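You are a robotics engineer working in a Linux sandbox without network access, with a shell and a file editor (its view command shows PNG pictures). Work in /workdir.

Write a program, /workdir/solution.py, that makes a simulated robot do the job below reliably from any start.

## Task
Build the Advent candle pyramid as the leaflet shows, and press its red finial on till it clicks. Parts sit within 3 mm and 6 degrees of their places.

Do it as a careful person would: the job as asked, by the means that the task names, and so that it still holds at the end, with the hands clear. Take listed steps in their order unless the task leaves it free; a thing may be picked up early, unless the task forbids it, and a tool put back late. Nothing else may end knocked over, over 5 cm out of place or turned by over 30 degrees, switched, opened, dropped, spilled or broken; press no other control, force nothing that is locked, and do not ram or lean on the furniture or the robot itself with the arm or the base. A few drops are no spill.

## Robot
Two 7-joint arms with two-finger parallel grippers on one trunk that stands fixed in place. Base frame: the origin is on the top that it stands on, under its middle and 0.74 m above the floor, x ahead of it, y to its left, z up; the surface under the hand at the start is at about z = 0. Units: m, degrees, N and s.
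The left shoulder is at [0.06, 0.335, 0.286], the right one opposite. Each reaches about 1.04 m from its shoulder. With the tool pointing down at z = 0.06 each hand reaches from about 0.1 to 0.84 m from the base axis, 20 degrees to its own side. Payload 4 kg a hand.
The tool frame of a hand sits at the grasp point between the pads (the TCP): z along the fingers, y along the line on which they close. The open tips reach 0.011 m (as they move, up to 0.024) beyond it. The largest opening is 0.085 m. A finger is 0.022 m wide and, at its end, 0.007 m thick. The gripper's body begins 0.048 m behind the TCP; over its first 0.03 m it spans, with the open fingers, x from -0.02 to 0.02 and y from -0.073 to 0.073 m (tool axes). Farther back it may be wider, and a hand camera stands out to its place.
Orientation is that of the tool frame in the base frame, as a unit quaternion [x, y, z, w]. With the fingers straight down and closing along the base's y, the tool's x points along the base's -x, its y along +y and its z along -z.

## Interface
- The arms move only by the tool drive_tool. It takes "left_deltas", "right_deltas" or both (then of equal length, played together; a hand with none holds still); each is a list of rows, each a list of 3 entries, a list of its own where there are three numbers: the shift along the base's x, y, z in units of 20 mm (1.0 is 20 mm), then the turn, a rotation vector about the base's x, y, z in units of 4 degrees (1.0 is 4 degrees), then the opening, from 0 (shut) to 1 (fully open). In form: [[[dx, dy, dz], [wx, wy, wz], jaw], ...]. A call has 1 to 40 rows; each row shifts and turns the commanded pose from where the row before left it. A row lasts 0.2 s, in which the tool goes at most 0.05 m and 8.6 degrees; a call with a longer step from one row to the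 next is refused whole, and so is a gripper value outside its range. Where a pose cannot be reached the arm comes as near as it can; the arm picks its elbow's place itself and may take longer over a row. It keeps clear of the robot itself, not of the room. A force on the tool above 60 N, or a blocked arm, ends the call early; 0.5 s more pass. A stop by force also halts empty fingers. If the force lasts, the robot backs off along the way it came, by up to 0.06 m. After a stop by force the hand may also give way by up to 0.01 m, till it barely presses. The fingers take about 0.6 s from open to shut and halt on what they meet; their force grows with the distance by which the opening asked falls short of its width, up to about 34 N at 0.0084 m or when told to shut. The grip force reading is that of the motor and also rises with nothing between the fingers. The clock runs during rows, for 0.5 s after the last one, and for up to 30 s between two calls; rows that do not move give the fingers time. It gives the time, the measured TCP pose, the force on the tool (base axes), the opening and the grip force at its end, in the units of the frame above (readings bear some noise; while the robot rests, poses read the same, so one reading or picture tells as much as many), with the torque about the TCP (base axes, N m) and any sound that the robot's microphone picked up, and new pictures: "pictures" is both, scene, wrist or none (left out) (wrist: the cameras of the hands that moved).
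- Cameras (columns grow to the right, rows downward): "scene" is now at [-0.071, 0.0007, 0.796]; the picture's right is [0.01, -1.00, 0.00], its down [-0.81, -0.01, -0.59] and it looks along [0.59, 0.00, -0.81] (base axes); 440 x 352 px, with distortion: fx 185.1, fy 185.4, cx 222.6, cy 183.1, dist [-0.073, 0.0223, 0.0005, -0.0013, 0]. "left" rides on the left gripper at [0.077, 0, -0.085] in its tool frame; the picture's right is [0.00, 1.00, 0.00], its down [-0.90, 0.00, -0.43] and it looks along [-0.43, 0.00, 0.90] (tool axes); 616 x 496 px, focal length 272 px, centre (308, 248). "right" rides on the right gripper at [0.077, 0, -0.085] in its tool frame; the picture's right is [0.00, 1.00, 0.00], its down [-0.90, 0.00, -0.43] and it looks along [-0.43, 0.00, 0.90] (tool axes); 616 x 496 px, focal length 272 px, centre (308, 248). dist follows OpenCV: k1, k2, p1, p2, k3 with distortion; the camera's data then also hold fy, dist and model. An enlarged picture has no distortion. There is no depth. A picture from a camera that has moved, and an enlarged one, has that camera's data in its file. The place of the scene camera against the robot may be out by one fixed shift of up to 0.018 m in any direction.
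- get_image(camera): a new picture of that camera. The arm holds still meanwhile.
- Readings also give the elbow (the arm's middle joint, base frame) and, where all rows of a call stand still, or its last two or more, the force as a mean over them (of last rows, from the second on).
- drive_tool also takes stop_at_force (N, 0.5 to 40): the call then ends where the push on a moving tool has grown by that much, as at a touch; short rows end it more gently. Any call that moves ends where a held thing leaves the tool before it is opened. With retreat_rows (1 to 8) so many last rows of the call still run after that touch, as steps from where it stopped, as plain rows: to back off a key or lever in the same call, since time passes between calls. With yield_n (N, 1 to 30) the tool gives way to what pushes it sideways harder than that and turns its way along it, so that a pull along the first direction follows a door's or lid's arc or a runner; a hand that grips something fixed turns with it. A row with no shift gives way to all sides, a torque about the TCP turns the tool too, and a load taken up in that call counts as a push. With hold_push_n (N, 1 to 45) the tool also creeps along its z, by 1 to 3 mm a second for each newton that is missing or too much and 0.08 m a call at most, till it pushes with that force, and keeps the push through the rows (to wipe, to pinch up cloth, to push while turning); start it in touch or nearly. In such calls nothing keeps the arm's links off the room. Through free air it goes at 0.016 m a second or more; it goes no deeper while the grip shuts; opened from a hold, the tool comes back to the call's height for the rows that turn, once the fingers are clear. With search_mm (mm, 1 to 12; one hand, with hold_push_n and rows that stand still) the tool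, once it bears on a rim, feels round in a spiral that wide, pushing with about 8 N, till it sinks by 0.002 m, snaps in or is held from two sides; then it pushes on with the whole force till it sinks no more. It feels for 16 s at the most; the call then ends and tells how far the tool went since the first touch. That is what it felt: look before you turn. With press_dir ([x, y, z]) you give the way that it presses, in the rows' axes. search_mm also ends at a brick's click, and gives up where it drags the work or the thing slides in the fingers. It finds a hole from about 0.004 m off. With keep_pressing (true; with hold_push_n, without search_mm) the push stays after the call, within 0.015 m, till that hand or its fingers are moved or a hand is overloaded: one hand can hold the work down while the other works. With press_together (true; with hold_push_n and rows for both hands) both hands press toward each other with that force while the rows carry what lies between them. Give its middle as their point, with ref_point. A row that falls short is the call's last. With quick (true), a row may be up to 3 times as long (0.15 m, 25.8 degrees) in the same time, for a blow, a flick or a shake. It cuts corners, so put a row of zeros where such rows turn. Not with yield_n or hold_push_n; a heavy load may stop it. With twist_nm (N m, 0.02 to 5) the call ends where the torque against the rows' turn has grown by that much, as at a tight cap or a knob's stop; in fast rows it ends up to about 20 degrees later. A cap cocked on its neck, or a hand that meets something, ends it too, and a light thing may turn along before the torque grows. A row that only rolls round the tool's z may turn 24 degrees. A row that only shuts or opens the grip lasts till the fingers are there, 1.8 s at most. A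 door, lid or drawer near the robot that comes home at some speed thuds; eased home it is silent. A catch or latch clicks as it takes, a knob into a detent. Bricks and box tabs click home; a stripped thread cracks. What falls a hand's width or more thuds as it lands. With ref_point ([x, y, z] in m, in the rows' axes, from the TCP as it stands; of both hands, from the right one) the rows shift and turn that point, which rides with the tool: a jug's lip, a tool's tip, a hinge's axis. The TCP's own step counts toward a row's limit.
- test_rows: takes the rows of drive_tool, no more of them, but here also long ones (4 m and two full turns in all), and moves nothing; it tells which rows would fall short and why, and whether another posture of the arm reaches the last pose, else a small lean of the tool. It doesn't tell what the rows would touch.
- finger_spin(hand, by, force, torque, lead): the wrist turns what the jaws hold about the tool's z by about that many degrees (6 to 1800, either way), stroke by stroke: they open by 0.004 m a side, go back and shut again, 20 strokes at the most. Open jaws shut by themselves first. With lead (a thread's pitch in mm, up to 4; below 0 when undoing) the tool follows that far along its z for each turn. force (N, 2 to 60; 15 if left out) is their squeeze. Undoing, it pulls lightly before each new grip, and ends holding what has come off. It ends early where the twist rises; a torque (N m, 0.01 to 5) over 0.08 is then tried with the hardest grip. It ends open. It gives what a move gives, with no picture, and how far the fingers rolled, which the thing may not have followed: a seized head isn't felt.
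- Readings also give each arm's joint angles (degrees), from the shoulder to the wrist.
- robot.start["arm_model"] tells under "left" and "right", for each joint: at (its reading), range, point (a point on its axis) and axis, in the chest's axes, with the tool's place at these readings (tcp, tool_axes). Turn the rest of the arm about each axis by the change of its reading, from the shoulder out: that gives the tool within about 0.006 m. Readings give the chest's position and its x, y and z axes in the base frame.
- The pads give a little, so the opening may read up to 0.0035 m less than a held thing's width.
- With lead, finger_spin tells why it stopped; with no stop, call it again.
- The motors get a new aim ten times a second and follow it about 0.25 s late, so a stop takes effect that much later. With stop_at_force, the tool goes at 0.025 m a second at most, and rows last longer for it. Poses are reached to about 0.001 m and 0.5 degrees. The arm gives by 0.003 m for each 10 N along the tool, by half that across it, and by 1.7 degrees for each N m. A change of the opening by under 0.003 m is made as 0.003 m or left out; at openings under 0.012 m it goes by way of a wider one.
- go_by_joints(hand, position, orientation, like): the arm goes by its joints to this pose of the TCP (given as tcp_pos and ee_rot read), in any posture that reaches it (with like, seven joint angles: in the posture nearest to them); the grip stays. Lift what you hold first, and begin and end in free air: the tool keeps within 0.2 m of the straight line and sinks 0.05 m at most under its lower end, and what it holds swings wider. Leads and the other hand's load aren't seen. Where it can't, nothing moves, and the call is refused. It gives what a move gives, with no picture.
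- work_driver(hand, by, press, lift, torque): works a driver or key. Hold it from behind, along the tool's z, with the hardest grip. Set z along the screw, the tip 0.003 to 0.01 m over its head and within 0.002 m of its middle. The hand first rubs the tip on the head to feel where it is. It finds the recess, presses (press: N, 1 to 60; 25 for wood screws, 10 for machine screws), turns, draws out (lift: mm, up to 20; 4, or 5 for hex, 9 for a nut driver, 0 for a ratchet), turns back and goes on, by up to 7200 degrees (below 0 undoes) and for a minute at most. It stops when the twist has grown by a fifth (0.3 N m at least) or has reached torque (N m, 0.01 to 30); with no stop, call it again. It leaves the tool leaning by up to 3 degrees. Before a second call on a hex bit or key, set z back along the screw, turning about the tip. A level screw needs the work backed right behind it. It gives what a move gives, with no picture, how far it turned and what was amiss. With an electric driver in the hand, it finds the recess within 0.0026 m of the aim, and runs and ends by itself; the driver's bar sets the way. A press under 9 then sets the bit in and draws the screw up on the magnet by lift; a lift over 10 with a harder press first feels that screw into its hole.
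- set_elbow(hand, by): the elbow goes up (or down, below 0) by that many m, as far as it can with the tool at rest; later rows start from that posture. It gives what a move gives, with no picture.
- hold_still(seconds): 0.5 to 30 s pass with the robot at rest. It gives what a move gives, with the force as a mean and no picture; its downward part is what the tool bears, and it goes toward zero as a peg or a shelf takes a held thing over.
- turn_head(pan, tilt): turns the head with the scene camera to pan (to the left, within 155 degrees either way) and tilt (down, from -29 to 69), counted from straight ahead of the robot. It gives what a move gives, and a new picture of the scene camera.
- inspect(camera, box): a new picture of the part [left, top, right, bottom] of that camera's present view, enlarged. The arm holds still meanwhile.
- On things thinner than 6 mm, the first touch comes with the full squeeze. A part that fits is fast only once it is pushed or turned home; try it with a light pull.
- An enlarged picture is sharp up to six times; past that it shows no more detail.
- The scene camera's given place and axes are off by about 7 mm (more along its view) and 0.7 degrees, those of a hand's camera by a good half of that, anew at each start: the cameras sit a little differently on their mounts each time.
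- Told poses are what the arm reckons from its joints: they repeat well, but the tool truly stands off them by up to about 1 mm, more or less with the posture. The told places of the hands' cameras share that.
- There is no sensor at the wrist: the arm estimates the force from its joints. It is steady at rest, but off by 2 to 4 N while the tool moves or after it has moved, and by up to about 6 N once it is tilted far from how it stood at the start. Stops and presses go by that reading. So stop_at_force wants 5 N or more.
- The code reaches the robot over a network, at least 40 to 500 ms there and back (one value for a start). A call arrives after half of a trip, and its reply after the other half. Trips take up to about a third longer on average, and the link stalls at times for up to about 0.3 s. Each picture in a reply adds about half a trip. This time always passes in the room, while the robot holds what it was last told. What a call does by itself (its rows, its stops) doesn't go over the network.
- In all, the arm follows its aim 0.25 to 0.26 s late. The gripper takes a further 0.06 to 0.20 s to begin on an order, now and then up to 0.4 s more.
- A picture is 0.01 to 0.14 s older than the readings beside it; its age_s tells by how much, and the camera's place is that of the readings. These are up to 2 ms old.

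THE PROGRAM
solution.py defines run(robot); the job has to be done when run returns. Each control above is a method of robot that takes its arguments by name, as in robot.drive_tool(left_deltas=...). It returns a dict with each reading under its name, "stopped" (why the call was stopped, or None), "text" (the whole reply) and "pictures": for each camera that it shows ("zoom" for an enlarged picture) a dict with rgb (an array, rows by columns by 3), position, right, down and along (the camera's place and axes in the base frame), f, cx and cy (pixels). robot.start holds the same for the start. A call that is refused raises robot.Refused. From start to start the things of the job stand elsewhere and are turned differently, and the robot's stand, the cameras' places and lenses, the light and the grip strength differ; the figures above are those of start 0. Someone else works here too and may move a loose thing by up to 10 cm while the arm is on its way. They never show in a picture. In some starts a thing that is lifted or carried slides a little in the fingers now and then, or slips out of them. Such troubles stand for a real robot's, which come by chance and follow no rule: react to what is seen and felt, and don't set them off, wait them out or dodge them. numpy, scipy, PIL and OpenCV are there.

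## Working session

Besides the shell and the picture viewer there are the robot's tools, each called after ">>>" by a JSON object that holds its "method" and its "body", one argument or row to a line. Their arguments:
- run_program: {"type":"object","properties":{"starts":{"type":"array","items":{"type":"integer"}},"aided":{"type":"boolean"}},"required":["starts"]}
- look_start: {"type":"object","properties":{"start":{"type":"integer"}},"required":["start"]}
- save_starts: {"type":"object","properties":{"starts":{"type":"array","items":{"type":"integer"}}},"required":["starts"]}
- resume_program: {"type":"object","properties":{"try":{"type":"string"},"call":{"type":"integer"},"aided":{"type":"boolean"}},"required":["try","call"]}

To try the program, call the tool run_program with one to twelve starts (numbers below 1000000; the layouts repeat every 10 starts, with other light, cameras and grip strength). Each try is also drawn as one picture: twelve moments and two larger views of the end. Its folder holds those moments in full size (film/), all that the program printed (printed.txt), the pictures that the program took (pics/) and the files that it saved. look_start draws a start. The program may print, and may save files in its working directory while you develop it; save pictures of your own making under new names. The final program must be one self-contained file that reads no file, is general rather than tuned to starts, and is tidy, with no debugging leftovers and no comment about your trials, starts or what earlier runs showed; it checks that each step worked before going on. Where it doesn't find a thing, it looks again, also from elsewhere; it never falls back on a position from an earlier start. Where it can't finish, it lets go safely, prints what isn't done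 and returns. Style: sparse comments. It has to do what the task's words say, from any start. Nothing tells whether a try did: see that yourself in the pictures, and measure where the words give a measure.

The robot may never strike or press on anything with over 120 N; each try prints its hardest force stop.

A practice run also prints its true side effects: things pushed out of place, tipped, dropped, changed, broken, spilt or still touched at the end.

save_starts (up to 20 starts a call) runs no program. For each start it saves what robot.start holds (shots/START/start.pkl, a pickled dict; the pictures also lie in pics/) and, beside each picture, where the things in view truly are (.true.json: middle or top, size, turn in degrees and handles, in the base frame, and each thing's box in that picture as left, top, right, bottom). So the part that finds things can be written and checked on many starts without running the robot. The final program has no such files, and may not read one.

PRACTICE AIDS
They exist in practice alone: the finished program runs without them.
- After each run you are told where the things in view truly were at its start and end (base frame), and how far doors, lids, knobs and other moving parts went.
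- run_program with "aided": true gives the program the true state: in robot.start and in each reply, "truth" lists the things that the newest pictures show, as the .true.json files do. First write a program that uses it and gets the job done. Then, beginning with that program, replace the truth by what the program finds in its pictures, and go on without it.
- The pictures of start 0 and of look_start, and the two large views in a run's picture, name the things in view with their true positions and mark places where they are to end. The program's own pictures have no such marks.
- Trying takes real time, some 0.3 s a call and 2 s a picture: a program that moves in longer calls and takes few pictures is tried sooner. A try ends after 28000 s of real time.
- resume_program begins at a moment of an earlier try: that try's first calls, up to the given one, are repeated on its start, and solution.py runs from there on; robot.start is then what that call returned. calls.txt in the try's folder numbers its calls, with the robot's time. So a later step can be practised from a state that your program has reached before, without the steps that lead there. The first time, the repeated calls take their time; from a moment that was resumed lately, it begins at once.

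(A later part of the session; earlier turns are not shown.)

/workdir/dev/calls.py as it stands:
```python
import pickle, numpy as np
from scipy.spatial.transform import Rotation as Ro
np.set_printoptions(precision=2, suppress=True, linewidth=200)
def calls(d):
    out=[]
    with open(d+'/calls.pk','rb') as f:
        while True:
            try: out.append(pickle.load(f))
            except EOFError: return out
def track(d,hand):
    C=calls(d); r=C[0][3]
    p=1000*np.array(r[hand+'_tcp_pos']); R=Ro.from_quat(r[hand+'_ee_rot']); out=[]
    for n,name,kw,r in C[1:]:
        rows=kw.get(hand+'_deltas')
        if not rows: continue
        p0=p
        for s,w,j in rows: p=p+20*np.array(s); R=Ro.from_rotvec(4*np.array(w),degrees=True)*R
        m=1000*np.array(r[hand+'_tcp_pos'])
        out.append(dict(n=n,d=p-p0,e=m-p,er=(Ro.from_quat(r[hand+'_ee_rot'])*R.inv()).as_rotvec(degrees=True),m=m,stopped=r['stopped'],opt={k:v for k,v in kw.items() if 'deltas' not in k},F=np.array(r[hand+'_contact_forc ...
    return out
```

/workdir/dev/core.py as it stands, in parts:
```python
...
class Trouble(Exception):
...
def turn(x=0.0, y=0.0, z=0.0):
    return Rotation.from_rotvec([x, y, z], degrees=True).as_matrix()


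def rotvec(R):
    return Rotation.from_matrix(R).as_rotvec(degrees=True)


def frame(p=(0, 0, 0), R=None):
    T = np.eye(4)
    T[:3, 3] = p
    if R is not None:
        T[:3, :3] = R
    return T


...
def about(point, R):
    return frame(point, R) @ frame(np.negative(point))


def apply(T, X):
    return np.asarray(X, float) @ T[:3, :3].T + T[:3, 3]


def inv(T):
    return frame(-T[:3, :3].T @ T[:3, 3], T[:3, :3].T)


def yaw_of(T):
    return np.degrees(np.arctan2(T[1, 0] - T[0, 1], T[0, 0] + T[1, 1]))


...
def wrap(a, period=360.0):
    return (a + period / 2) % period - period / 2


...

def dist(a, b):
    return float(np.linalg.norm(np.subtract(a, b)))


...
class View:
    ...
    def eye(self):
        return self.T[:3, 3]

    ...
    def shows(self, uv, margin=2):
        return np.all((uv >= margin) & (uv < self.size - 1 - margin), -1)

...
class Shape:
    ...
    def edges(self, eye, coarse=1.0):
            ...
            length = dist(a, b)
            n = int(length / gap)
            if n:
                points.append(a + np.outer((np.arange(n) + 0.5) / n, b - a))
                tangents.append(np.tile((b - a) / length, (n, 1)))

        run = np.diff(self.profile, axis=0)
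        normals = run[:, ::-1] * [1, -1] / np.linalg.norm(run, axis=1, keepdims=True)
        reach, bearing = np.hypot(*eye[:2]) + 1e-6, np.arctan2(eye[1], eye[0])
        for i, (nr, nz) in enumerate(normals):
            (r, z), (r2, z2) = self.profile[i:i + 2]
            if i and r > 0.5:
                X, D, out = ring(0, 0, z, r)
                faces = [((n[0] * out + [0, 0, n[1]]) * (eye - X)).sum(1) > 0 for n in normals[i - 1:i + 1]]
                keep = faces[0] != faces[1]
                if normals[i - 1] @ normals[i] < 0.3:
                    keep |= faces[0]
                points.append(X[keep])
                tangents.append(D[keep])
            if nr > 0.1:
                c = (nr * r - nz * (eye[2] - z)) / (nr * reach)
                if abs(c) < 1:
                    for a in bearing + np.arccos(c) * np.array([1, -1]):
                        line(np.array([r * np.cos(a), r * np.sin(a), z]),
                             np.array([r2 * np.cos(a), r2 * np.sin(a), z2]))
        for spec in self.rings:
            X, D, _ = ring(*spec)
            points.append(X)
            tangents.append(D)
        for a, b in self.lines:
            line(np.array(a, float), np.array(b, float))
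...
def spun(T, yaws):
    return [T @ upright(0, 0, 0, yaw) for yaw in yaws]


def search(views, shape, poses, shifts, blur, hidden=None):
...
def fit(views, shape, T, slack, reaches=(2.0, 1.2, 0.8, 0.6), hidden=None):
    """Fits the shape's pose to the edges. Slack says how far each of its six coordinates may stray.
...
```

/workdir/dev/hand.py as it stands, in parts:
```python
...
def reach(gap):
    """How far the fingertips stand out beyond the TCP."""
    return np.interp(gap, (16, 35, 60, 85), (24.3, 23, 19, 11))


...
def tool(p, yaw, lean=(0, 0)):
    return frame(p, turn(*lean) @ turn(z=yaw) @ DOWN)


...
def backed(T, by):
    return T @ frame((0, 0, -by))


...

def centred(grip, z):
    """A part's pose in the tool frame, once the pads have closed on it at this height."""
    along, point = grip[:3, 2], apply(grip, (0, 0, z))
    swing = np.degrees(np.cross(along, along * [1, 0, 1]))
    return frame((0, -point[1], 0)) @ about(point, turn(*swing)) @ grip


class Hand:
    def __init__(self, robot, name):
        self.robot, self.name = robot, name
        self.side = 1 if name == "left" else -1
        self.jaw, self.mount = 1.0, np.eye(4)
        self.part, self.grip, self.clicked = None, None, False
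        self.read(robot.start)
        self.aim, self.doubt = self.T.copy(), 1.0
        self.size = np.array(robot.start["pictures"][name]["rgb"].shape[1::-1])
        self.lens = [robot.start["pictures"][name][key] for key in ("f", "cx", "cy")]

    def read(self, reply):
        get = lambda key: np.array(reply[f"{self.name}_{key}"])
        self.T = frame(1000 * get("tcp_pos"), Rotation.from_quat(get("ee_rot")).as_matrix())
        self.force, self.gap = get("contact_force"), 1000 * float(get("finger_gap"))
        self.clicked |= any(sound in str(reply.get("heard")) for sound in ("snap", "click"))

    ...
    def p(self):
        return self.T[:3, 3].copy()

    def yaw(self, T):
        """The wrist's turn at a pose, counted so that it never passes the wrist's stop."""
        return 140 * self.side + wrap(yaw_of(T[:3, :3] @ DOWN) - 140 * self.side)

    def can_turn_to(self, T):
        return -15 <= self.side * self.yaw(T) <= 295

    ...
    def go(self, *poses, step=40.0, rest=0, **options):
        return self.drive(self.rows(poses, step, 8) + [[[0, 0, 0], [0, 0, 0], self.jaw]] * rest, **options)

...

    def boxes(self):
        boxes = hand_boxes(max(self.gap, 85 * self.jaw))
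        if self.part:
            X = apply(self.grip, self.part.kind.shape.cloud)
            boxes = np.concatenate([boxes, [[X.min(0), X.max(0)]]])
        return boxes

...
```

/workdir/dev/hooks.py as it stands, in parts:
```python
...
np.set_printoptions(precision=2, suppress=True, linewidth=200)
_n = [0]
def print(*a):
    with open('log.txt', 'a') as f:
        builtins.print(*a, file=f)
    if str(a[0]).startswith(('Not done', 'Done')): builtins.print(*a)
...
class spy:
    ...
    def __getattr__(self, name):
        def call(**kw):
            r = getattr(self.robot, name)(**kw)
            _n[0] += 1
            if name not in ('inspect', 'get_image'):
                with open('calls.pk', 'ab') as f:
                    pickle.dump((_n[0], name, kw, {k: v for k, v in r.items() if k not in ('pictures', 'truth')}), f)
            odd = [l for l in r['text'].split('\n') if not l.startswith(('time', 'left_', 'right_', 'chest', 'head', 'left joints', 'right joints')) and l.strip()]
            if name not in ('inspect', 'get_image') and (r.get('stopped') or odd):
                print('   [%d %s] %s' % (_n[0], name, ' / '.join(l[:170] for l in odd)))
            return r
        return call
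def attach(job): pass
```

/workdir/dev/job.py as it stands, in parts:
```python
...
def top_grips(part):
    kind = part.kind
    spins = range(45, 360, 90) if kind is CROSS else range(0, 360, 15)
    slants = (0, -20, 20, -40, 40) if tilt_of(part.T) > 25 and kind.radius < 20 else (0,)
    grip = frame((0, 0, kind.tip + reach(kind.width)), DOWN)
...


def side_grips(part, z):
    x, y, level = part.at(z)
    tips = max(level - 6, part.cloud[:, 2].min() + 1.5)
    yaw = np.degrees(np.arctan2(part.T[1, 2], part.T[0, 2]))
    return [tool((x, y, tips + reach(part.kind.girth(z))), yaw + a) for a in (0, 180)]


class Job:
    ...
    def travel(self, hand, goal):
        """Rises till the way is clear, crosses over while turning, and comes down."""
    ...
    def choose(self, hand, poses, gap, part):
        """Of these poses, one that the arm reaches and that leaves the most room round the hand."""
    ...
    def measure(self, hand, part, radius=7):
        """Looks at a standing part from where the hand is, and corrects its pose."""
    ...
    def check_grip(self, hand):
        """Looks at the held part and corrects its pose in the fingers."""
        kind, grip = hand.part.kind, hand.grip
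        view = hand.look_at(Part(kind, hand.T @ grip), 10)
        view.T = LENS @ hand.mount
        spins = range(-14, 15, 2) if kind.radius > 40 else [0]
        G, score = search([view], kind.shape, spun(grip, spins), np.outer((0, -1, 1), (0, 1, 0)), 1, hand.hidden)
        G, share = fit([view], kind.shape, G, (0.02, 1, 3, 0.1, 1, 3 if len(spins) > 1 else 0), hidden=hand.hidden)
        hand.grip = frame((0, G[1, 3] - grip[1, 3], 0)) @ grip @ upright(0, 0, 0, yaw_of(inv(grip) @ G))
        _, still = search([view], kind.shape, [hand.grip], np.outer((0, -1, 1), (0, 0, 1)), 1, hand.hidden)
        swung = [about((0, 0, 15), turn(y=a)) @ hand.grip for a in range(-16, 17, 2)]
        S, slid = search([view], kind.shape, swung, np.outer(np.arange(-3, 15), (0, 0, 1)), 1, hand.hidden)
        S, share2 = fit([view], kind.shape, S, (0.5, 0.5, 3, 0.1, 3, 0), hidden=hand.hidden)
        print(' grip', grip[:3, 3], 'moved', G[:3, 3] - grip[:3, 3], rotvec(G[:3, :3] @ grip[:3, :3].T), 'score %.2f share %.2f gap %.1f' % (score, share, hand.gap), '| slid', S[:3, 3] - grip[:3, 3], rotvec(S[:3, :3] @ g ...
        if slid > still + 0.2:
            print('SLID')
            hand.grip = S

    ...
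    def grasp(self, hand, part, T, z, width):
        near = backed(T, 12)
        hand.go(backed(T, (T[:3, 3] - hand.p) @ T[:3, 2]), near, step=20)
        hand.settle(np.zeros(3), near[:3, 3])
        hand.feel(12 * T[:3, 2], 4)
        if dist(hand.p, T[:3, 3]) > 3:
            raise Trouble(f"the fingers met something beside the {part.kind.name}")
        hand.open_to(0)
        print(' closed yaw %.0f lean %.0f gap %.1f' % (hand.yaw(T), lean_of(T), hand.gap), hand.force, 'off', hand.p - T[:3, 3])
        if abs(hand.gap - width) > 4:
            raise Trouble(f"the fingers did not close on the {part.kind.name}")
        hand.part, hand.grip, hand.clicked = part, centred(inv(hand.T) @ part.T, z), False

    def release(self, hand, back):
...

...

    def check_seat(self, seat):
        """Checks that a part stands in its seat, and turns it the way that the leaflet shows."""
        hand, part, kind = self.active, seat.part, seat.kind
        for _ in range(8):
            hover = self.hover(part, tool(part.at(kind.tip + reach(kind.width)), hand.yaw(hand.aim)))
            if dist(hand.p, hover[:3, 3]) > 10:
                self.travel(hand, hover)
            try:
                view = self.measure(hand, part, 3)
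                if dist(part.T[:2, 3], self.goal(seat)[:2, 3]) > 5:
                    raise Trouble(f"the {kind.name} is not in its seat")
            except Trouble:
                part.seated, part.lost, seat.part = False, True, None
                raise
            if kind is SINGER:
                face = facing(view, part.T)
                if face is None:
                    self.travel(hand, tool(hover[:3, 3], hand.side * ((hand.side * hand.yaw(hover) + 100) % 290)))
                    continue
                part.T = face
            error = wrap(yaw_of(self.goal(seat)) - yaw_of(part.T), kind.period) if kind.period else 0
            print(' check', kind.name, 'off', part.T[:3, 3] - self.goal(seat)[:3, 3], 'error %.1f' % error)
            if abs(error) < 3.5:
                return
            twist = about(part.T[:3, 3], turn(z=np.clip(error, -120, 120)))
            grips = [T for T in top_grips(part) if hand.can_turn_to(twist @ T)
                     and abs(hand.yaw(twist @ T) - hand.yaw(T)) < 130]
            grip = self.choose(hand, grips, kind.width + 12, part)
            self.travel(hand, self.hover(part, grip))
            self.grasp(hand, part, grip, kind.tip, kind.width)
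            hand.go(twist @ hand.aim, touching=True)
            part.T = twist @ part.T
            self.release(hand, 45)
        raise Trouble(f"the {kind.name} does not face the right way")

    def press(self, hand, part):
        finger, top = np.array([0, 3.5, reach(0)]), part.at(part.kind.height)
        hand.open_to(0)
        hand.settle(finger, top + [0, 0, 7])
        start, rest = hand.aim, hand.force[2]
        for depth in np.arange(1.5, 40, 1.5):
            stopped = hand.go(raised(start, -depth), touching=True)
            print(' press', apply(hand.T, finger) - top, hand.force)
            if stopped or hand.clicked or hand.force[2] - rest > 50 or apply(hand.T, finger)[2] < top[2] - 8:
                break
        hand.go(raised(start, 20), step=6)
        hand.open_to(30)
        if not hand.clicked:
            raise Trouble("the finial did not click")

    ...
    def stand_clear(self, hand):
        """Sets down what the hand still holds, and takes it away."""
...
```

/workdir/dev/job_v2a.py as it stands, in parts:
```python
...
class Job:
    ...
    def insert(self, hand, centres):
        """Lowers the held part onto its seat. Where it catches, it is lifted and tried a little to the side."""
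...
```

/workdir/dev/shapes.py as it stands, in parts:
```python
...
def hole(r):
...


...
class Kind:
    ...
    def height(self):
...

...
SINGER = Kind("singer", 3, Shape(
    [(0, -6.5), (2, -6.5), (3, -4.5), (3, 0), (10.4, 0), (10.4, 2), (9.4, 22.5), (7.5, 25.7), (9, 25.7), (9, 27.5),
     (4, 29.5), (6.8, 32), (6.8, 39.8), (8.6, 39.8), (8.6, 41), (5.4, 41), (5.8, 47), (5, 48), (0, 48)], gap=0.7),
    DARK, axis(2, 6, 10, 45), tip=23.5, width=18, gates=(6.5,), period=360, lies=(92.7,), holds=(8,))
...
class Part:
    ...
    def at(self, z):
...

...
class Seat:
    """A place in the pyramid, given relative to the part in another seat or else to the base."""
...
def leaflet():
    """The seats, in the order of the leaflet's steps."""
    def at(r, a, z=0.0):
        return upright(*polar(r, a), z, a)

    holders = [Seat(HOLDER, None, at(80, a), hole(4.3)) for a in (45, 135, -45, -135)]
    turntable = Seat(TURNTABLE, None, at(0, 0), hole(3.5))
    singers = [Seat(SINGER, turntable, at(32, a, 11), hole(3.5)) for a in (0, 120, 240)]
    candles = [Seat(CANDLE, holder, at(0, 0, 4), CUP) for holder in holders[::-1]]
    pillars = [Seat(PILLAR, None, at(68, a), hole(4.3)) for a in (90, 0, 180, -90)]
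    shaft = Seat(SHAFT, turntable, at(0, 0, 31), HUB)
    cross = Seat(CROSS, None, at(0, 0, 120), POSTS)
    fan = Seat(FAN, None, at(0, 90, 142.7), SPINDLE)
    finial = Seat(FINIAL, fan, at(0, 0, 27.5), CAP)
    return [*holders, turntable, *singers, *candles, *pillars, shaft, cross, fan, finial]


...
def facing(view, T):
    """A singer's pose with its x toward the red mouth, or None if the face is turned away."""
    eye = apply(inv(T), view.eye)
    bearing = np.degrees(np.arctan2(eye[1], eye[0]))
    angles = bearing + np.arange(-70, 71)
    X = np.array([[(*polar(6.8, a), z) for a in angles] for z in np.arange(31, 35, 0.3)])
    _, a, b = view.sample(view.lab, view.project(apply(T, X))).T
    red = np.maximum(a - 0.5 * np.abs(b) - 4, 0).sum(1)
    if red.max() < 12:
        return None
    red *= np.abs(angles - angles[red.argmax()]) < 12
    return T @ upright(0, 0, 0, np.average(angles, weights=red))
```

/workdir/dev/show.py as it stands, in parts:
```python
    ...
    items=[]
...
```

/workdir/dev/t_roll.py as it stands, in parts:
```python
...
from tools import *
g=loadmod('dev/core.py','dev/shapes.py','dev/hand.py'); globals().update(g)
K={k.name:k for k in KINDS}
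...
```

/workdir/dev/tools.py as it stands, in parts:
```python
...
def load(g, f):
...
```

```bash
cd /workdir && python3 - <<'EOF'
def sub(f, a, b):
    s=open(f).read(); assert s.count(a)==1, (f, a, s.count(a)); open(f,'w').write(s.replace(a,b))
sub('dev/shapes.py','singers = [Seat(SINGER, turntable, at(32, a, 11), hole(3.5))','singers = [Seat(SINGER, None, at(32, a, 11), hole(3.5))')
sub('dev/hand.py','''def centred(grip, z):
    """A part's pose in the tool frame, once the pads have closed on it at this height."""
    along, point = grip[:3, 2], apply(grip, (0, 0, z))
    swing = np.degrees(np.cross(along, along * [1, 0, 1]))
    return frame((0, -point[1], 0)) @ about(point, turn(*swing)) @ grip


''','')
sub('dev/hand.py','''        self.jaw, self.mount = 1.0, np.eye(4)
''','''        self.jaw, self.mount, self.middle = 1.0, np.eye(4), 0.0
''')
sub('dev/hand.py','''    def boxes(self):
''','''    def take(self, part, z):
        """Notes that the pads have closed on a part at this height, and so have centred it."""
        grip = inv(self.T) @ part.T
        along, point = grip[:3, 2], apply(grip, (0, 0, z))
        swing = turn(*np.degrees(np.cross(along, along * [1, 0, 1])))
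        self.grip = frame((0, self.middle - point[1], 0)) @ about(point, swing) @ grip
        self.part, self.clicked = part, False

    def boxes(self):
''')
J='dev/job.py'
sub(J,'''        hand.part, hand.grip, hand.clicked = part, centred(inv(hand.T) @ part.T, z), False
''','''        hand.take(part, z)
''')
sub(J,'''        near = backed(T, 12)
''','''        T = T @ frame((0, -hand.middle, 0))
        near = backed(T, 12)
''')
s=open(J).read()
a=s.index("        spins = range(-14, 15, 2) if kind.radius > 40 else [0]"); b=s.index("        _, still = search(")
s=s[:a]+'''        if kind.radius > 40:
            poses, slack = spun(grip, range(-14, 15, 2)), (0.02, 1, 3, 0.1, 1, 3)
        else:
            poses, slack = [about((0, 0, 24), turn(x=a)) @ grip for a in (0, -1.5, 1.5, -3, 3)], (0.02, 1, 3, 1.5, 1, 0)
        G, score = search([view], kind.shape, poses, np.outer((0, -1, 1), (0, 1, 0)), 1, hand.hidden)
        G, share = fit([view], kind.shape, G, slack, hidden=hand.hidden)
        roll, _, spin = rotvec(G[:3, :3] @ grip[:3, :3].T)
        hand.grip = frame((grip[0, 3], G[1, 3], grip[2, 3]), turn(roll, 0, spin) @ grip[:3, :3])
        if score > 0.4:
            hand.middle = apply(G, (0, 0, kind.tip))[1]
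'''+s[b:]
a=s.index("    def check_seat(self, seat):"); b=s.index("    def press(self")
s=s[:a]+'''    def check_seat(self, seat):
        """Checks that a part stands in its seat, and turns it the way that the leaflet shows."""
        hand, part, kind, goal = self.active, seat.part, seat.kind, self.goal(seat)
        centre = self.base[:3, 3]
        for allowed in np.arange(2.5, 6, 0.4):
            hover = self.hover(part, tool(part.at(kind.tip + reach(kind.width)), hand.yaw(hand.aim)))
            if dist(hand.p, hover[:3, 3]) > 10:
                self.travel(hand, hover)
            try:
                view = self.measure(hand, part, 5)
            except Trouble:
                part.seated, part.lost, seat.part = False, True, None
                raise
            orbit = 0.0
            if kind is SINGER:
                face = facing(view, part.T)
                if face is None:
                    self.travel(hand, tool(hover[:3, 3], hand.side * ((hand.side * hand.yaw(hover) + 100) % 290)))
                    continue
                # The turntable gives way when a singer is set in. It is led back by that singer.
                part.T, orbit = face, wrap(bearing(goal[:3, 3] - centre) - bearing(part.T[:3, 3] - centre))
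            spin = wrap(yaw_of(goal) - yaw_of(part.T) - orbit, kind.period) if kind.period else 0.0
            print(' check', kind.name, 'off', part.T[:3, 3] - goal[:3, 3], 'error %.1f orbit %.1f' % (spin, orbit))
            if max(abs(spin), abs(orbit)) < allowed:
                return
            twist = about(centre, turn(z=orbit)) @ about(part.T[:3, 3], turn(z=np.clip(spin, -120, 120)))
            grips = [T for T in top_grips(part) if hand.can_turn_to(twist @ T)
                     and abs(hand.yaw(twist @ T) - hand.yaw(T)) < 150]
            grip = self.choose(hand, grips, kind.width + 12, part)
            self.travel(hand, self.hover(part, grip))
            self.grasp(hand, part, grip, kind.tip, kind.width)
            part.T = twist @ part.T
            hand.go(frame((*(part.T @ inv(hand.grip))[:2, 3], hand.aim[2, 3]), (twist @ hand.aim)[:3, :3]), touching=True)
            self.release(hand, 45)
        raise Trouble(f"the {kind.name} does not face the right way")

'''+s[b:]
s=s.replace("yaw = np.degrees(np.arctan2(part.T[1, 2], part.T[0, 2]))","yaw = bearing(part.T[:3, 2])")
open(J,'w').write(s)
sub('dev/core.py','''def dist(a, b):''','''def bearing(v):
    return np.degrees(np.arctan2(v[1], v[0]))


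def dist(a, b):''')
sub('dev/core.py','reach, bearing = np.hypot(*eye[:2]) + 1e-6, np.arctan2(eye[1], eye[0])','reach, toward = np.hypot(*eye[:2]) + 1e-6, np.arctan2(eye[1], eye[0])')
sub('dev/core.py','for a in bearing + np.arccos(c)','for a in toward + np.arccos(c)')
sub('dev/shapes.py','''    eye = apply(inv(T), view.eye)
    bearing = np.degrees(np.arctan2(eye[1], eye[0]))
    angles = bearing + np.arange(-70, 71)
''','''    angles = bearing(apply(inv(T), view.eye)) + np.arange(-70, 71)
''')
h=open('dev/hooks.py').read().replace('def attach(job): pass\n','')
h=h.replace('''            r = getattr(self.robot, name)(**kw)
''','''            r = DROP[0](self.robot, name, kw) if DROP else None
            r = r or getattr(self.robot, name)(**kw)
''').replace("_n = [0]\n","_n = [0]\nDROP = []\n")
open('dev/hooks.py','w').write(h)
EOF
cat > dev/drop.py <<'EOF'
import os, re, traceback
def attach(job):
    m = re.search(r'start(\d+)', os.getcwd())
    seed = int(m[1]) if m else int(abs(job.hands[0].p.sum()) * 1000)
    rng = np.random.default_rng(seed + SALT)
    plan, upto = PLAN(seed, rng)
    print('plan', os.getcwd(), sorted(plan), upto)
    job.all_seats = job.seats
    current, done = [None], set()
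    fill = job.fill
    def filled(seat):
        current[0] = job.all_seats.index(seat)
        if current[0] >= upto or (seat.on and not seat.on.part): return
        return fill(seat)
    job.fill = filled
    persist = job.persist
    def persisted(step, *args):
        try: return persist(step, *args)
        except Trouble:
            print('GAVE UP', current[0])
            if current[0] is None or current[0] > 15: raise
            for hand in job.hands:
                try: job.stand_clear(hand)
                except Trouble as t: print('Trouble', t)
            job.parts = [p for p in job.parts if not p.lost]
            job.all_seats = job.all_seats
            if not plan - done: raise
    job.persist = persisted
    def drop(robot, name, kw):
        hand = job.active
        rows = kw.get(hand.name + '_deltas') if name == 'drive_tool' else None
        if not rows or not hand.part or current[0] not in plan - done: return
        run = np.cumsum([np.hypot(*r[0][:2]) * 20 for r in rows])
        if run[-1] < 60: return
        done.add(current[0])
        k = int(np.searchsorted(run, run[-1] * WHERE(rng)))
        wide = min(1, (hand.gap + 8) / 85)
        rows = rows[:k] + [[s, w, wide] for s, w, _ in rows[k:k + 2]] + [[[0, 0, 0], [0, 0, 0], wide]] * 2 + [[[0, 0, 0], [0, 0, 0], 0]] * 3
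        r = dict(robot.drive_tool(**{hand.name + '_deltas': rows[-40:]}))
        r['stopped'] = r['text'] = 'the held thing left the tool'
        print('DROP', hand.part.kind.name, 'row', k, np.array(r[hand.name + '_tcp_pos']) * 1000)
        return r
    DROP.append(drop)
EOF
cat > dev/plan.py <<'EOF'
SALT = 0
PLAN = lambda seed, rng: ({0, 2}, 4)
WHERE = lambda rng: rng.uniform(0, 0.5)
EOF
cat > build.sh <<'EOF'
cat dev/core.py dev/shapes.py dev/hand.py dev/hooks.py dev/drop.py dev/plan.py dev/job.py > solution.py
python3 -c "import solution"
EOF
sh build.sh
```

```text
(no output)
```

>>> {"method": "run_program", "body": {
  "starts": [1,2],
  "aided": true
}}

```text
start 1: the program ran to its end; ended at 850 s after 328 calls; force stops 0; side effects: none; picture: runs/022_start1/film.png
truly, at the start (base frame, m): pyramid base middle [0.556, -0.053, 0.01], turned 96.0 degrees; pyramid turntable middle [0.445, -0.336, 0.026], turned 90.0 degrees; carol singer middle [0.59, -0.388, 0.037], turned 90.0 degrees; carol singer middle [0.59, -0.336, 0.037], turned 90.0 degrees; carol singer middle [0.59, -0.284, 0.037], turned 90.0 degrees; turned pillar middle [0.355, -0.388, 0.076], turned 90.0 degrees; brass candle holder middle [0.535, -0.388, 0.02], turned 90.0 degrees; turned pillar middle [0.355, -0.336, 0.076], turned 90.0 degrees; brass candle holder middle [0.535, -0.336, 0.02], turned 90.0 degrees; turned pillar middle [0.355, -0.284, 0.076], turned 90.0 degrees; brass candle holder middle [0.535, -0.284, 0.02], turned 90.0 degrees; turned pillar middle [0.355, -0.232, 0.076], turned 90.0 degrees; brass candle holder middle [0.535, -0.232, 0.02], turned 90.0 degrees; pyramid shaft middle [0.445, -0.232, 0.085], turned 90.0 degrees; red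 pyramid candle middle [0.353, 0.199, 0.038], turned 93.0 degrees; red pyramid candle middle [0.408, 0.202, 0.038], turned 93.0 degrees
truly, at the end (base frame, m): pyramid base middle [0.556, -0.053, 0.01], turned 96.0 degrees; pyramid turntable middle [0.445, -0.336, 0.026], turned 90.0 degrees; carol singer middle [0.59, -0.388, 0.037], turned 90.0 degrees; carol singer middle [0.59, -0.336, 0.037], turned 90.0 degrees; carol singer middle [0.59, -0.284, 0.037], turned 90.0 degrees; turned pillar middle [0.355, -0.388, 0.076], turned 90.0 degrees; brass candle holder middle [0.506, -0.115, 0.024], turned 96.0 degrees; turned pillar middle [0.355, -0.336, 0.076], turned 90.0 degrees; turned pillar middle [0.355, -0.284, 0.076], turned 90.0 degrees; brass candle holder middle [0.494, -0.003, 0.024], turned 50.0 degrees; turned pillar middle [0.355, -0.232, 0.076], turned 90.0 degrees; pyramid shaft middle [0.445, -0.232, 0.085], turned 90.0 degrees; red pyramid candle middle [0.353, 0.199, 0.038], turned 93.0 degrees; red pyramid candle middle [0.408, 0.202, 0.038], turned 93.0 degrees; red pyramid candle middle [0.528, 0.413, 0.038], turned 93.0 degrees; red pyramid candle middle [0.583, 0.415, 0.038], turned 93.0 degrees
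Done: the pyramid stands and its finial has clicked.

start 2: the program ran to its end; ended at 757 s after 312 calls; force stops 0; side effects: none; picture: runs/022_start2/film.png
truly, at the start (base frame, m): pyramid base middle [0.55, -0.014, 0.01], turned 83.0 degrees; pyramid turntable middle [0.464, -0.332, 0.026], turned 91.0 degrees; carol singer middle [0.61, -0.382, 0.037], turned 91.0 degrees; carol singer middle [0.609, -0.33, 0.037], turned 91.0 degrees; carol singer middle [0.608, -0.278, 0.037], turned 91.0 degrees; turned pillar middle [0.375, -0.385, 0.076], turned 91.0 degrees; brass candle holder middle [0.555, -0.383, 0.02], turned 91.0 degrees; turned pillar middle [0.374, -0.333, 0.076], turned 91.0 degrees; brass candle holder middle [0.554, -0.331, 0.02], turned 91.0 degrees; turned pillar middle [0.373, -0.281, 0.076], turned 91.0 degrees; brass candle holder middle [0.553, -0.279, 0.02], turned 91.0 degrees; turned pillar middle [0.372, -0.229, 0.076], turned 91.0 degrees; brass candle holder middle [0.552, -0.227, 0.02], turned 91.0 degrees; pyramid shaft middle [0.462, -0.228, 0.085], turned 91.0 degrees; red pyramid candle middle [0.35, 0.21, 0.038], turned 90.0 degrees; red pyramid candle middle [0.405, 0.21, 0.038], turned 90.0 degrees
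truly, at the end (base frame, m): pyramid base middle [0.55, -0.014, 0.01], turned 83.0 degrees; pyramid turntable middle [0.464, -0.332, 0.026], turned 91.0 degrees; carol singer middle [0.61, -0.382, 0.037], turned 91.0 degrees; carol singer middle [0.609, -0.33, 0.037], turned 91.0 degrees; carol singer middle [0.608, -0.278, 0.037], turned 91.0 degrees; turned pillar middle [0.375, -0.385, 0.076], turned 91.0 degrees; brass candle holder middle [0.555, -0.383, 0.02], turned 91.0 degrees; turned pillar middle [0.374, -0.333, 0.076], turned 91.0 degrees; brass candle holder middle [0.554, -0.331, 0.02], turned 91.0 degrees; turned pillar middle [0.373, -0.281, 0.076], turned 91.0 degrees; brass candle holder middle [0.553, -0.279, 0.02], turned 91.0 degrees; turned pillar middle [0.372, -0.229, 0.076], turned 91.0 degrees; brass candle holder middle [0.613, 0.035, 0.024], turned -33.0 degrees; pyramid shaft middle [0.462, -0.228, 0.085], turned 91.0 degrees; red pyramid candle middle [0.35, 0.21, 0.038], turned 90.0 degrees; red pyramid candle middle [0.405, 0.21, 0.038], turned 90.0 degrees
Done: the pyramid stands and its finial has clicked.
```

```bash
cd /workdir && for s in 1 2; do echo == $s; grep -vE "^(base|cal|found| measure| seat| check)" runs/022_start$s/log.txt | cut -c1-260 | head -60; done
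```

```text
== 1
plan /workdir/runs/022_start1 [0, 2] 4
holder call 43
 closed yaw -240 lean 0 gap 20.8 [0.  1.2 1.2] off [ 0.14 -0.13 -0.19]
DROP holder row 3 [ 560.7 -143.8   80.4]
   [59 drive_tool] the held thing left the tool
Trouble: the holder slipped out of the fingers
holder call 61
 seek [ 560.   -143.69] 72s [(0.73, [557.0, -54.0, 27.0]), (0.73, [557.0, -54.0, 29.0]), (0.72, [557.0, -51.0, 9.0])]
 candidate [557.   -53.69  27.3 ] [0.73]
 examine holder [555.81 -51.83  14.27] tilt 8.4 axis [ 0.14 -0.03  0.99] low -6.2 [0.39 0.14]
 candidate [ 566.   -185.69   15.74] [0.5]
 examine holder [ 567.13 -187.44   15.01] tilt 47.8 axis [ 0.69 -0.28  0.67] low -0.8 [0.58 0.56]
Trouble: the fingers met something beside the holder
holder call 84
 seek [ 560.   -187.44] 71s [(0.69, [557.0, -52.0, 27.0]), (0.68, [554.0, -46.0, 9.0]), (0.67, [557.0, -49.0, 9.0])]
 candidate [557.   -52.44  27.3 ] [0.69]
 examine holder [556.56 -52.75  17.42] tilt 15.1 axis [0.26 0.04 0.97] low -2.9 [0.39 0.12]
 candidate [ 566.   -187.44   15.74] [0.54]
 examine holder [ 567.08 -187.77   15.07] tilt 47.8 axis [ 0.68 -0.29  0.67] low -0.7 [0.58 0.6 ]
   [107 drive_tool] stopped in row 4 (right hand): the force on the tool changed by as much as was asked; the commanded pose now lies on the row's line, as far along as the tool got
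Trouble: the fingers met something beside the holder
holder call 109
 seek [ 560.   -187.77] 71s [(0.69, [557.0, -53.0, 27.0]), (0.68, [554.0, -47.0, 9.0]), (0.68, [557.0, -50.0, 9.0])]
 candidate [557.   -52.77  27.3 ] [0.69]
 examine holder [556.76 -51.66  14.22] tilt 4.9 axis [0.05 0.07 1.  ] low -6.1 [0.39 0.14]
 candidate [ 566.   -187.77   15.74] [0.54]
 examine holder [ 567.01 -187.69   15.52] tilt 48.0 axis [ 0.69 -0.29  0.67] low -0.2 [0.59 0.59]
   [134 drive_tool] stopped in row 3 (right hand): the force on the tool changed by as much as was asked; the commanded pose now lies on the row's line, as far along as the tool got
Trouble: the fingers met something beside the holder
holder call 136
 seek [ 560.   -187.69] 68s [(0.69, [557.0, -53.0, 27.0]), (0.68, [554.0, -47.0, 9.0]), (0.68, [557.0, -50.0, 9.0])]
 candidate [557.   -52.69  27.3 ] [0.69]
 examine holder [556.83 -52.96  17.5 ] tilt 14.7 axis [0.25 0.06 0.97] low -2.8 [0.37 0.13]
 candidate [ 566.   -187.69   15.74] [0.54]
 examine holder [ 566.98 -187.57   15.11] tilt 47.6 axis [ 0.68 -0.28  0.67] low -0.7 [0.59 0.6 ]
   [159 drive_tool] stopped in row 4 (right hand): the force on the tool changed by as much as was asked; the commanded pose now lies on the row's line, as far along as the tool got
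Trouble: the fingers met something beside the holder
holder call 161
 seek [ 560.   -187.57] 70s [(0.69, [554.0, -47.0, 9.0]), (0.69, [557.0, -50.0, 9.0]), (0.69, [557.0, -50.0, 9.0])]
 candidate [554.   -46.57   9.3 ] [0.69]
 examine holder [557.12 -52.95  15.12] tilt 8.5 axis [0.15 0.02 0.99] low -5.4 [0.37 0.13]
 candidate [ 566.   -187.57   15.74] [0.52]
 examine holder [ 566.97 -187.52   15.13] tilt 48.0 axis [ 0.69 -0.28  0.67] low -0.6 [0.6  0.56]
   [184 drive_tool] stopped in row 4 (right hand): the force on the tool changed by as much as was asked; the commanded pose now lies on the row's line, as far along as the tool got
Trouble: the fingers met something beside the holder
holder call 186
 seek [ 560.   -187.52] 71s [(0.69, [554.0, -47.0, 9.0]), (0.68, [557.0, -53.0, 27.0]), (0.68, [557.0, -50.0, 9.0])]
 candidate [554.   -46.52   9.3 ] [0.69]
 examine holder [556.87 -52.33  17.87] tilt 16.3 axis [0.26 0.12 0.96] low -2.4 [0.37 0.12]
 candidate [ 566.   -187.52   15.74] [0.55]
 examine holder [ 566.93 -187.57   15.61] tilt 47.9 axis [ 0.68 -0.29  0.67] low -0.2 [0.59 0.58]
   [211 drive_tool] stopped in row 4 (right hand): the force on the tool changed by as much as was asked; the commanded pose now lies on the row's line, as far along as the tool got
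Trouble: the fingers met something beside the holder
holder call 213
 seek [ 560.   -187.57] 70s [(0.69, [554.0, -47.0, 9.0]), (0.68, [557.0, -53.0, 27.0]), (0.66, [557.0, -50.0, 9.0])]
 candidate [554.   -46.57   9.3 ] [0.69]
 examine holder [555.36 -52.17  14.62] tilt 16.2 axis [0.25 0.12 0.96] low -5.6 [0.36 0.16]
 candidate [ 566.   -187.57   15.74] [0.54]
 examine holder [ 567.05 -187.57   15.12] tilt 48.0 axis [ 0.69 -0.29  0.67] low -0.6 [0.59 0.58]
   [236 drive_tool] stopped in row 4 (right hand): the force on the tool changed by as much as was asked; the commanded pose now lies on the row's line, as far along as the tool got
== 2
plan /workdir/runs/022_start2 [0, 2] 4
holder call 43
 closed yaw -240 lean 0 gap 20.7 [0.2 2.2 1.4] off [-0.28  0.23  0.11]
DROP holder row 2 [ 569.2 -155.3   77.4]
   [59 drive_tool] the held thing left the tool
Trouble: the holder slipped out of the fingers
holder call 61
 seek [ 560.   -155.54] 59s [(0.71, [548.0, -9.0, 9.0]), (0.7, [551.0, -12.0, 9.0]), (0.7, [551.0, -12.0, 9.0])]
 candidate [548.    -8.54   9.3 ] [0.71]
 examine holder [550.05 -14.22  14.39] tilt 11.2 axis [0.08 0.18 0.98] low -5.9 [0.37 0.18]
 candidate [ 599.   -119.54    9.3 ] [0.61]
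 examine holder [ 597.95 -120.4     8.44] tilt 179.5 axis [-0.01 -0.   -1.  ] low -0.9 [0.75 0.69]
 closed yaw -167 lean 0 gap 7.0 [0.1 0.8 3. ] off [0.86 0.16 2.66]
 examine holder [386.31  19.56 264.99] tilt 90.8 axis [-0.26  0.97 -0.01] low 250.5 [0.65 0.61]
 closed yaw 105 lean 91 gap 20.7 [3.5 1.8 0.4] off [-0.61 -0.18  0.27]
 grip [-0.22 -0.   28.98] moved [-0.   -0.15 -0.35] [ 0.7   0.64 -0.01] score 0.61 share 0.65 gap 20.7 | slid [-1.14 -0.16  0.59] [ 0.69 -0.48 -0.  ] 0.64 vs 0.64 share 0.83
 insert gate 11 [ 0.04 -0.03 14.12] -> [ 0.14  0.31 -0.78] [ 1.5 -0.8  2.9] False
holder call 109
   [110 drive_tool] left hand out of reach, approached as far as the arm can: row 16 (row 16: joint 6, 7 at its end (1 is at the shoulder); short by 0.009 m and 1.0 degrees)
   [111 drive_tool] left hand out of reach, approached as far as the arm can: row 2 (row 2: joint 6, 7 at its end (1 is at the shoulder); short by 0.015 m and 2.0 degrees)
Trouble: the left hand did not get to [450. 400. 300.]
   [113 drive_tool] left hand out of reach, approached as far as the arm can: row 2 (row 2: joint 6, 7 at its end (1 is at the shoulder); short by 0.011 m and 0.0 degrees)
   [119 drive_tool] left hand out of reach, approached as far as the arm can: row 10 (row 10: joint 6, 7 at its end (1 is at the shoulder); short by 0.008 m and 7.0 degrees)
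   [120 drive_tool] left hand out of reach, approached as far as the arm can: row 2 (row 2: joint 6, 7 at its end (1 is at the shoulder); short by 0.007 m and 7.0 degrees)
Trouble: the left hand did not get to [500. 200. 300.]
   [122 drive_tool] left hand out of reach, approached as far as the arm can: row 1 (row 1: joint 6, 7 at its end (1 is at the shoulder); short by 0.007 m and 0.0 degrees)
   [128 drive_tool] left hand out of reach, approached as far as the arm can: row 10 (row 10: joint 6, 7 at its end (1 is at the shoulder); short by 0.008 m and 7.0 degrees)
   [129 drive_tool] left hand out of reach, approached as far as the arm can: row 2 (row 2: joint 6, 7 at its end (1 is at the shoulder); short by 0.007 m and 7.0 degrees)
Trouble: the left hand did not get to [500. 200. 300.]
   [131 drive_tool] left hand out of reach, approached as far as the arm can: row 2 (row 2: joint 6, 7 at its end (1 is at the shoulder); short by 0.011 m and 0.0 degrees)
   [137 drive_tool] left hand out of reach, approached as far as the arm can: row 10 (row 10: joint 6, 7 at its end (1 is at the shoulder); short by 0.008 m and 7.0 degrees)
   [138 drive_tool] left hand out of reach, approached as far as the arm can: row 2 (row 2: joint 6, 7 at its end (1 is at the shoulder); short by 0.007 m and 7.0 degrees)
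Trouble: the left hand did not get to [500. 200. 300.]
   [140 drive_tool] left hand out of reach, approached as far as the arm can: row 2 (row 2: joint 6, 7 at its end (1 is at the shoulder); short by 0.011 m and 0.0 degrees)
   [146 drive_tool] left hand out of reach, approached as far as the arm can: row 10 (row 10: joint 6, 7 at its end (1 is at the shoulder); short by 0.008 m and 7.0 degrees)
   [147 drive_tool] left hand out of reach, approached as far as the arm can: row 2 (row 2: joint 6, 7 at its end (1 is at the shoulder); short by 0.007 m and 7.0 degrees)
Trouble: the left hand did not get to [500. 200. 300.]
   [149 drive_tool] left hand out of reach, approached as far as the arm can: row 2 (row 2: joint 6, 7 at its end (1 is at the shoulder); short by 0.011 m and 0.0 degrees)
   [155 drive_tool] left hand out of reach, approached as far as the arm can: row 9 (row 9: joint 6, 7 at its end (1 is at the shoulder); short by 0.008 m and 7.0 degrees)
   [156 drive_tool] left hand out of reach, approached as far as the arm can: row 2 (row 2: joint 6, 7 at its end (1 is at the shoulder); short by 0.007 m and 7.0 degrees)
Trouble: the left hand did not get to [500. 200. 300.]
   [158 drive_tool] left hand out of reach, approached as far as the arm can: row 2 (row 2: joint 6, 7 at its end (1 is at the shoulder); short by 0.011 m and 0.0 degrees)
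   [164 drive_tool] left hand out of reach, approached as far as the arm can: row 10 (row 10: joint 6, 7 at its end (1 is at the shoulder); short by 0.008 m and 7.0 degrees)
   [165 drive_tool] left hand out of reach, approached as far as the arm can: row 2 (row 2: joint 6, 7 at its end (1 is at the shoulder); short by 0.007 m and 7.0 degrees)
Trouble: the left hand did not get to [500. 200. 300.]
   [167 drive_tool] left hand out of reach, approached as far as the arm can: row 1 (row 1: joint 6, 7 at its end (1 is at the shoulder); short by 0.007 m and 0.0 degrees)
   [173 drive_tool] left hand out of reach, approached as far as the arm can: row 10 (row 10: joint 6, 7 at its end (1 is at the shoulder); short by 0.008 m and 7.0 degrees)
   [174 drive_tool] left hand out of reach, approached as far as the arm can: row 2 (row 2: joint 6, 7 at its end (1 is at the shoulder); short by 0.007 m and 7.0 degrees)
Trouble: the left hand did not get to [500. 200. 300.]
GAVE UP 1
   [175 drive_tool] left hand out of reach, approached as far as the arm can: row 2 (row 2: joint 6, 7 at its end (1 is at the shoulder); short by 0.012 m and 1.0 degrees)
   [176 drive_tool] left hand out of reach, approached as far as the arm can: row 2 (row 2: joint 6, 7 at its end (1 is at the shoulder); short by 0.01 m and 1.0 degrees)
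Trouble the left hand did not get to [450. 400. 300.]
holder call 176
   [177 drive_tool] left hand out of reach, approached as far as the arm can: row 2 (row 2: joint 6, 7 at its end (1 is at the shoulder); short by 0.015 m and 2.0 degrees)
   [178 drive_tool] left hand out of reach, approached as far as the arm can: row 2 (row 2: joint 6, 7 at its end (1 is at the shoulder); short by 0.013 m and 2.0 degrees)
Trouble: the left hand did not get to [450. 400. 300.]
   [180 drive_tool] left hand out of reach, approached as far as the arm can: row 1 (row 1: joint 6, 7 at its end (1 is at the shoulder); short by 0.007 m and 0.0 degrees)
   [186 drive_tool] left hand out of reach, approached as far as the arm can: row 10 (row 10: joint 6, 7 at its end (1 is at the shoulder); short by 0.008 m and 7.0 degrees)
   [187 drive_tool] left hand out of reach, approached as far as the arm can: row 2 (row 2: joint 6, 7 at its end (1 is at the shoulder); short by 0.007 m and 7.0 degrees)
```

```bash
cd /workdir && python3 dev/show.py 22:1 '07[6-9]_holder_examine' '08[0-3]_holder_examine' 06[0-9]_holder_seek; cat > dev/j.py <<'EOF'
import sys; sys.path.insert(0,'/workdir/dev')
from calls import *
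d,hand,a,b=sys.argv[1],sys.argv[2],int(sys.argv[3]),int(sys.argv[4])
np.set_printoptions(precision=0)
for n,name,kw,r in calls('runs/'+d):
    if a<=n<=b and (hand+'_deltas' in kw or kw.get('hand')==hand):
        if name=='test_rows': print(n,'test',r['text'][:200]); continue
        R=Ro.from_quat(r[hand+'_ee_rot']).as_matrix()
        j=[k for k in r if 'joint' in k and hand in k][0]
        print(n,name[:5],1000*np.array(r[hand+'_tcp_pos']),'z',R[:,2]*100,'x',R[:,0]*100,np.array(r[j]),'F',np.array(r[hand+'_contact_force']))
EOF
python3 dev/j.py 022_start2 left 20 111 | awk 'NR<4 || NR%2==0'; python3 dev/j.py 022_start2 right 76 100 | awk 'NR%2==0';  python3 dev/j.py 022_start1 right 76 84; python3 -c "
import pickle
s=pickle.load(open('shots/0/start.pkl','rb')); print([k for k in s]); print([(j['range']) for j in s['arm_model']['left']['joints']] if 'joints' in s['arm_model']['left'] else s['arm_model']['left'])"
```

```text
40 drive [489. 400. 300.] z [  -0.    0. -100.] x [100.  -0.  -0.] [-11.  18.  -2.  86.   1.  76.   9.] F [ 0. -1.  3.]
42 drive [501. 200. 301.] z [   0.    0. -100.] x [-94. -34.  -0.] [ -8.  26. -38.  80.  16.  79. 130.] F [ 1. -1. -1.]
44 drive [451. 400. 301.] z [   0.   -0. -100.] x [ 50. -86.   0.] [-22.  14. -14.  93.   3.  74.  67.] F [ 0. -0.  1.]
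86 drive [391. 104. 267.] z [  -0. -100.   -1.] x [78. -1. 63.] [-35.  50. -29. 126. -70.  71. 115.] F [ 4.  1. -1.]
90 drive [391. 106. 266.] z [  -1. -100.   -0.] x [  1.  -0. 100.] [-58.  78. -71. 125. -39.  33. 134.] F [ 4.  0. -1.]
93 drive [380.  53. 267.] z [ 26. -97.   1.] x [ -0.   1. 100.] [-50. 109. -97. 144. -42. -24. 141.] F [3. 1. 0.]
95 drive [381.  38. 265.] z [ 26. -97.   1.] x [ -1.   1. 100.] [-47. 111. -98. 144. -39. -28. 139.] F [3. 2. 0.]
100 drive [613.  34.  98.] z [   0.    0. -100.] x [ 99. -12.   0.] [   6.   69.  -67.   59. -120.  -83.  129.] F [ 1.  1. -0.]
104 drive [616.  37.  65.] z [   0.   -1. -100.] x [ 99. -12.   0.] [   5.   71.  -66.   60. -119.  -79.  128.] F [1. 1. 1.]
106 drive [613.  35.  48.] z [   0.   -1. -100.] x [ 99. -12.   0.] [   5.   72.  -65.   62. -118.  -78.  127.] F [ 2. -1.  3.]
108 drive [613.  34.  92.] z [  -0.   -1. -100.] x [ 99. -12.  -0.] [   5.   70.  -67.   59. -120.  -82.  129.] F [2. 0. 0.]
111 drive [461. 370. 297.] z [   1.   -0. -100.] x [ 57. -82.   1.] [ -44.   67. -121.   91. -117. -117.  175.] F [ 2. -0. -1.]
78 drive [ 598. -120.   99.] z [  -0.    0. -100.] x [98. 22. -0.] [  7.  51. -27.  73.  23.  62. -24.] F [-0.  1.  0.]
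80 drive [ 601. -118.   64.] z [  -0.    0. -100.] x [98. 22. -0.] [  8.  54. -27.  74.  25.  58. -26.] F [1. 0. 0.]
82 drive [ 598. -120.   50.] z [  -0.    1. -100.] x [98. 22.  0.] [  8.  54. -27.  75.  26.  56. -26.] F [-0.  1.  1.]
84 drive [ 598. -121.   80.] z [  -0.    1. -100.] x [98. 22.  0.] [  7.  52. -27.  74.  24.  59. -25.] F [-1.  2. -2.]
97 drive [390. -21. 265.] z [  0. 100.  -1.] x [  -0.   -1. -100.] [-46.  85. -78. 128. -53.  14. -33.] F [1. 0. 1.]
99 drive [ 450. -399.  300.] z [  -0.    0. -100.] x [50. 87.  0.] [-60.  38. -88.  92.  38.  87.  31.] F [0. 2. 0.]
76 drive [ 566. -185.  126.] z [  -0.    1. -100.] x [-49.  87.   1.] [-17.  58. -68.  83.  54.  74.  64.] F [-0.  0.  1.]
78 drive [ 578. -191.   84.] z [-13.   3. -99.] x [ 91. -39. -13.] [ -5.  53. -35.  75.  25.  66. -55.] F [0. 1. 1.]
79 drive [ 573. -189.   46.] z [-13.   3. -99.] x [ 91. -39. -13.] [ -4.  56. -34.  78.  27.  61. -57.] F [0. 0. 1.]
80 drive [ 575. -187.   48.] z [-13.   3. -99.] x [ 91. -39. -13.] [ -4.  56. -34.  77.  27.  62. -56.] F [-0. -0.  2.]
81 drive [ 572. -189.   46.] z [-13.   4. -99.] x [ 91. -39. -13.] [ -4.  56. -34.  78.  27.  61. -57.] F [-0. -0.  2.]
82 drive [ 572. -189.   40.] z [-12.   3. -99.] x [ 91. -39. -13.] [ -4.  56. -34.  79.  27.  60. -57.] F [-1. -0. 11.]
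83 drive [ 571. -189.   40.] z [-13.   3. -99.] x [ 91. -39. -13.] [ -4.  56. -33.  78.  27.  60. -57.] F [ 0. -0.  2.]
84 drive [ 579. -192.   94.] z [-13.   3. -99.] x [ 91. -39. -13.] [ -4.  53. -35.  74.  24.  67. -54.] F [-0.  0.  1.]
['stopped', 'text', 'time', 'left_tcp_pos', 'left_ee_rot', 'left_contact_force', 'left_torque', 'left_finger_gap', 'left_grip_force', 'left_joint angles', 'left_elbow', 'right_tcp_pos', 'right_ee_rot', 'right_contact_force', 'right_torque', 'right_finger_gap', 'right_grip_force', 'right_joint angles', 'right_elbow', 'chest position', 'chest axes', 'head pan, tilt', 'pictures', 'arm_model']
{'at': [-4.39, 19.47, -37.23, 97.32, 12.63, 67.48, 143.86], 'range': [[-175.0, 175.0], [-126.0, 126.0], [-175.0, 175.0], [2.0, 145.0], [-175.0, 175.0], [-117.0, 117.0], [-175.0, 175.0]], 'point': [[0.06, 0.33, -0.1283], [0.0596, 0.3354, 0.0], [0.129, 0.3471, 0.1984], [0.1957, 0.3471, 0.398], [0.3479, 0.2283, 0.3194], [0.4268, 0.1704, 0.2788], [0.4267, 0.1704, 0.1114]], 'axis': [[0.0, 0.0, -1.0], [-0.0765, 0.9971, 0.0], [0.3323, 0.0255, 0.9428], [0.5078, 0.8375, -0.2016], [0.746, -0.5446, -0.3833], [0.5897, 0.8076, 0.0003], [0.0, 0.0004, -1.0]], 'slides': [False, False, False, False, False, False, False], 'tcp': [0.4267, 0.1704, -0.0307], 'tool_axes': [[-1.0, 0.0, 0.0], [0.0, 1.0, 0.0004], [0.0, 0.0004, -1.0]]}
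```

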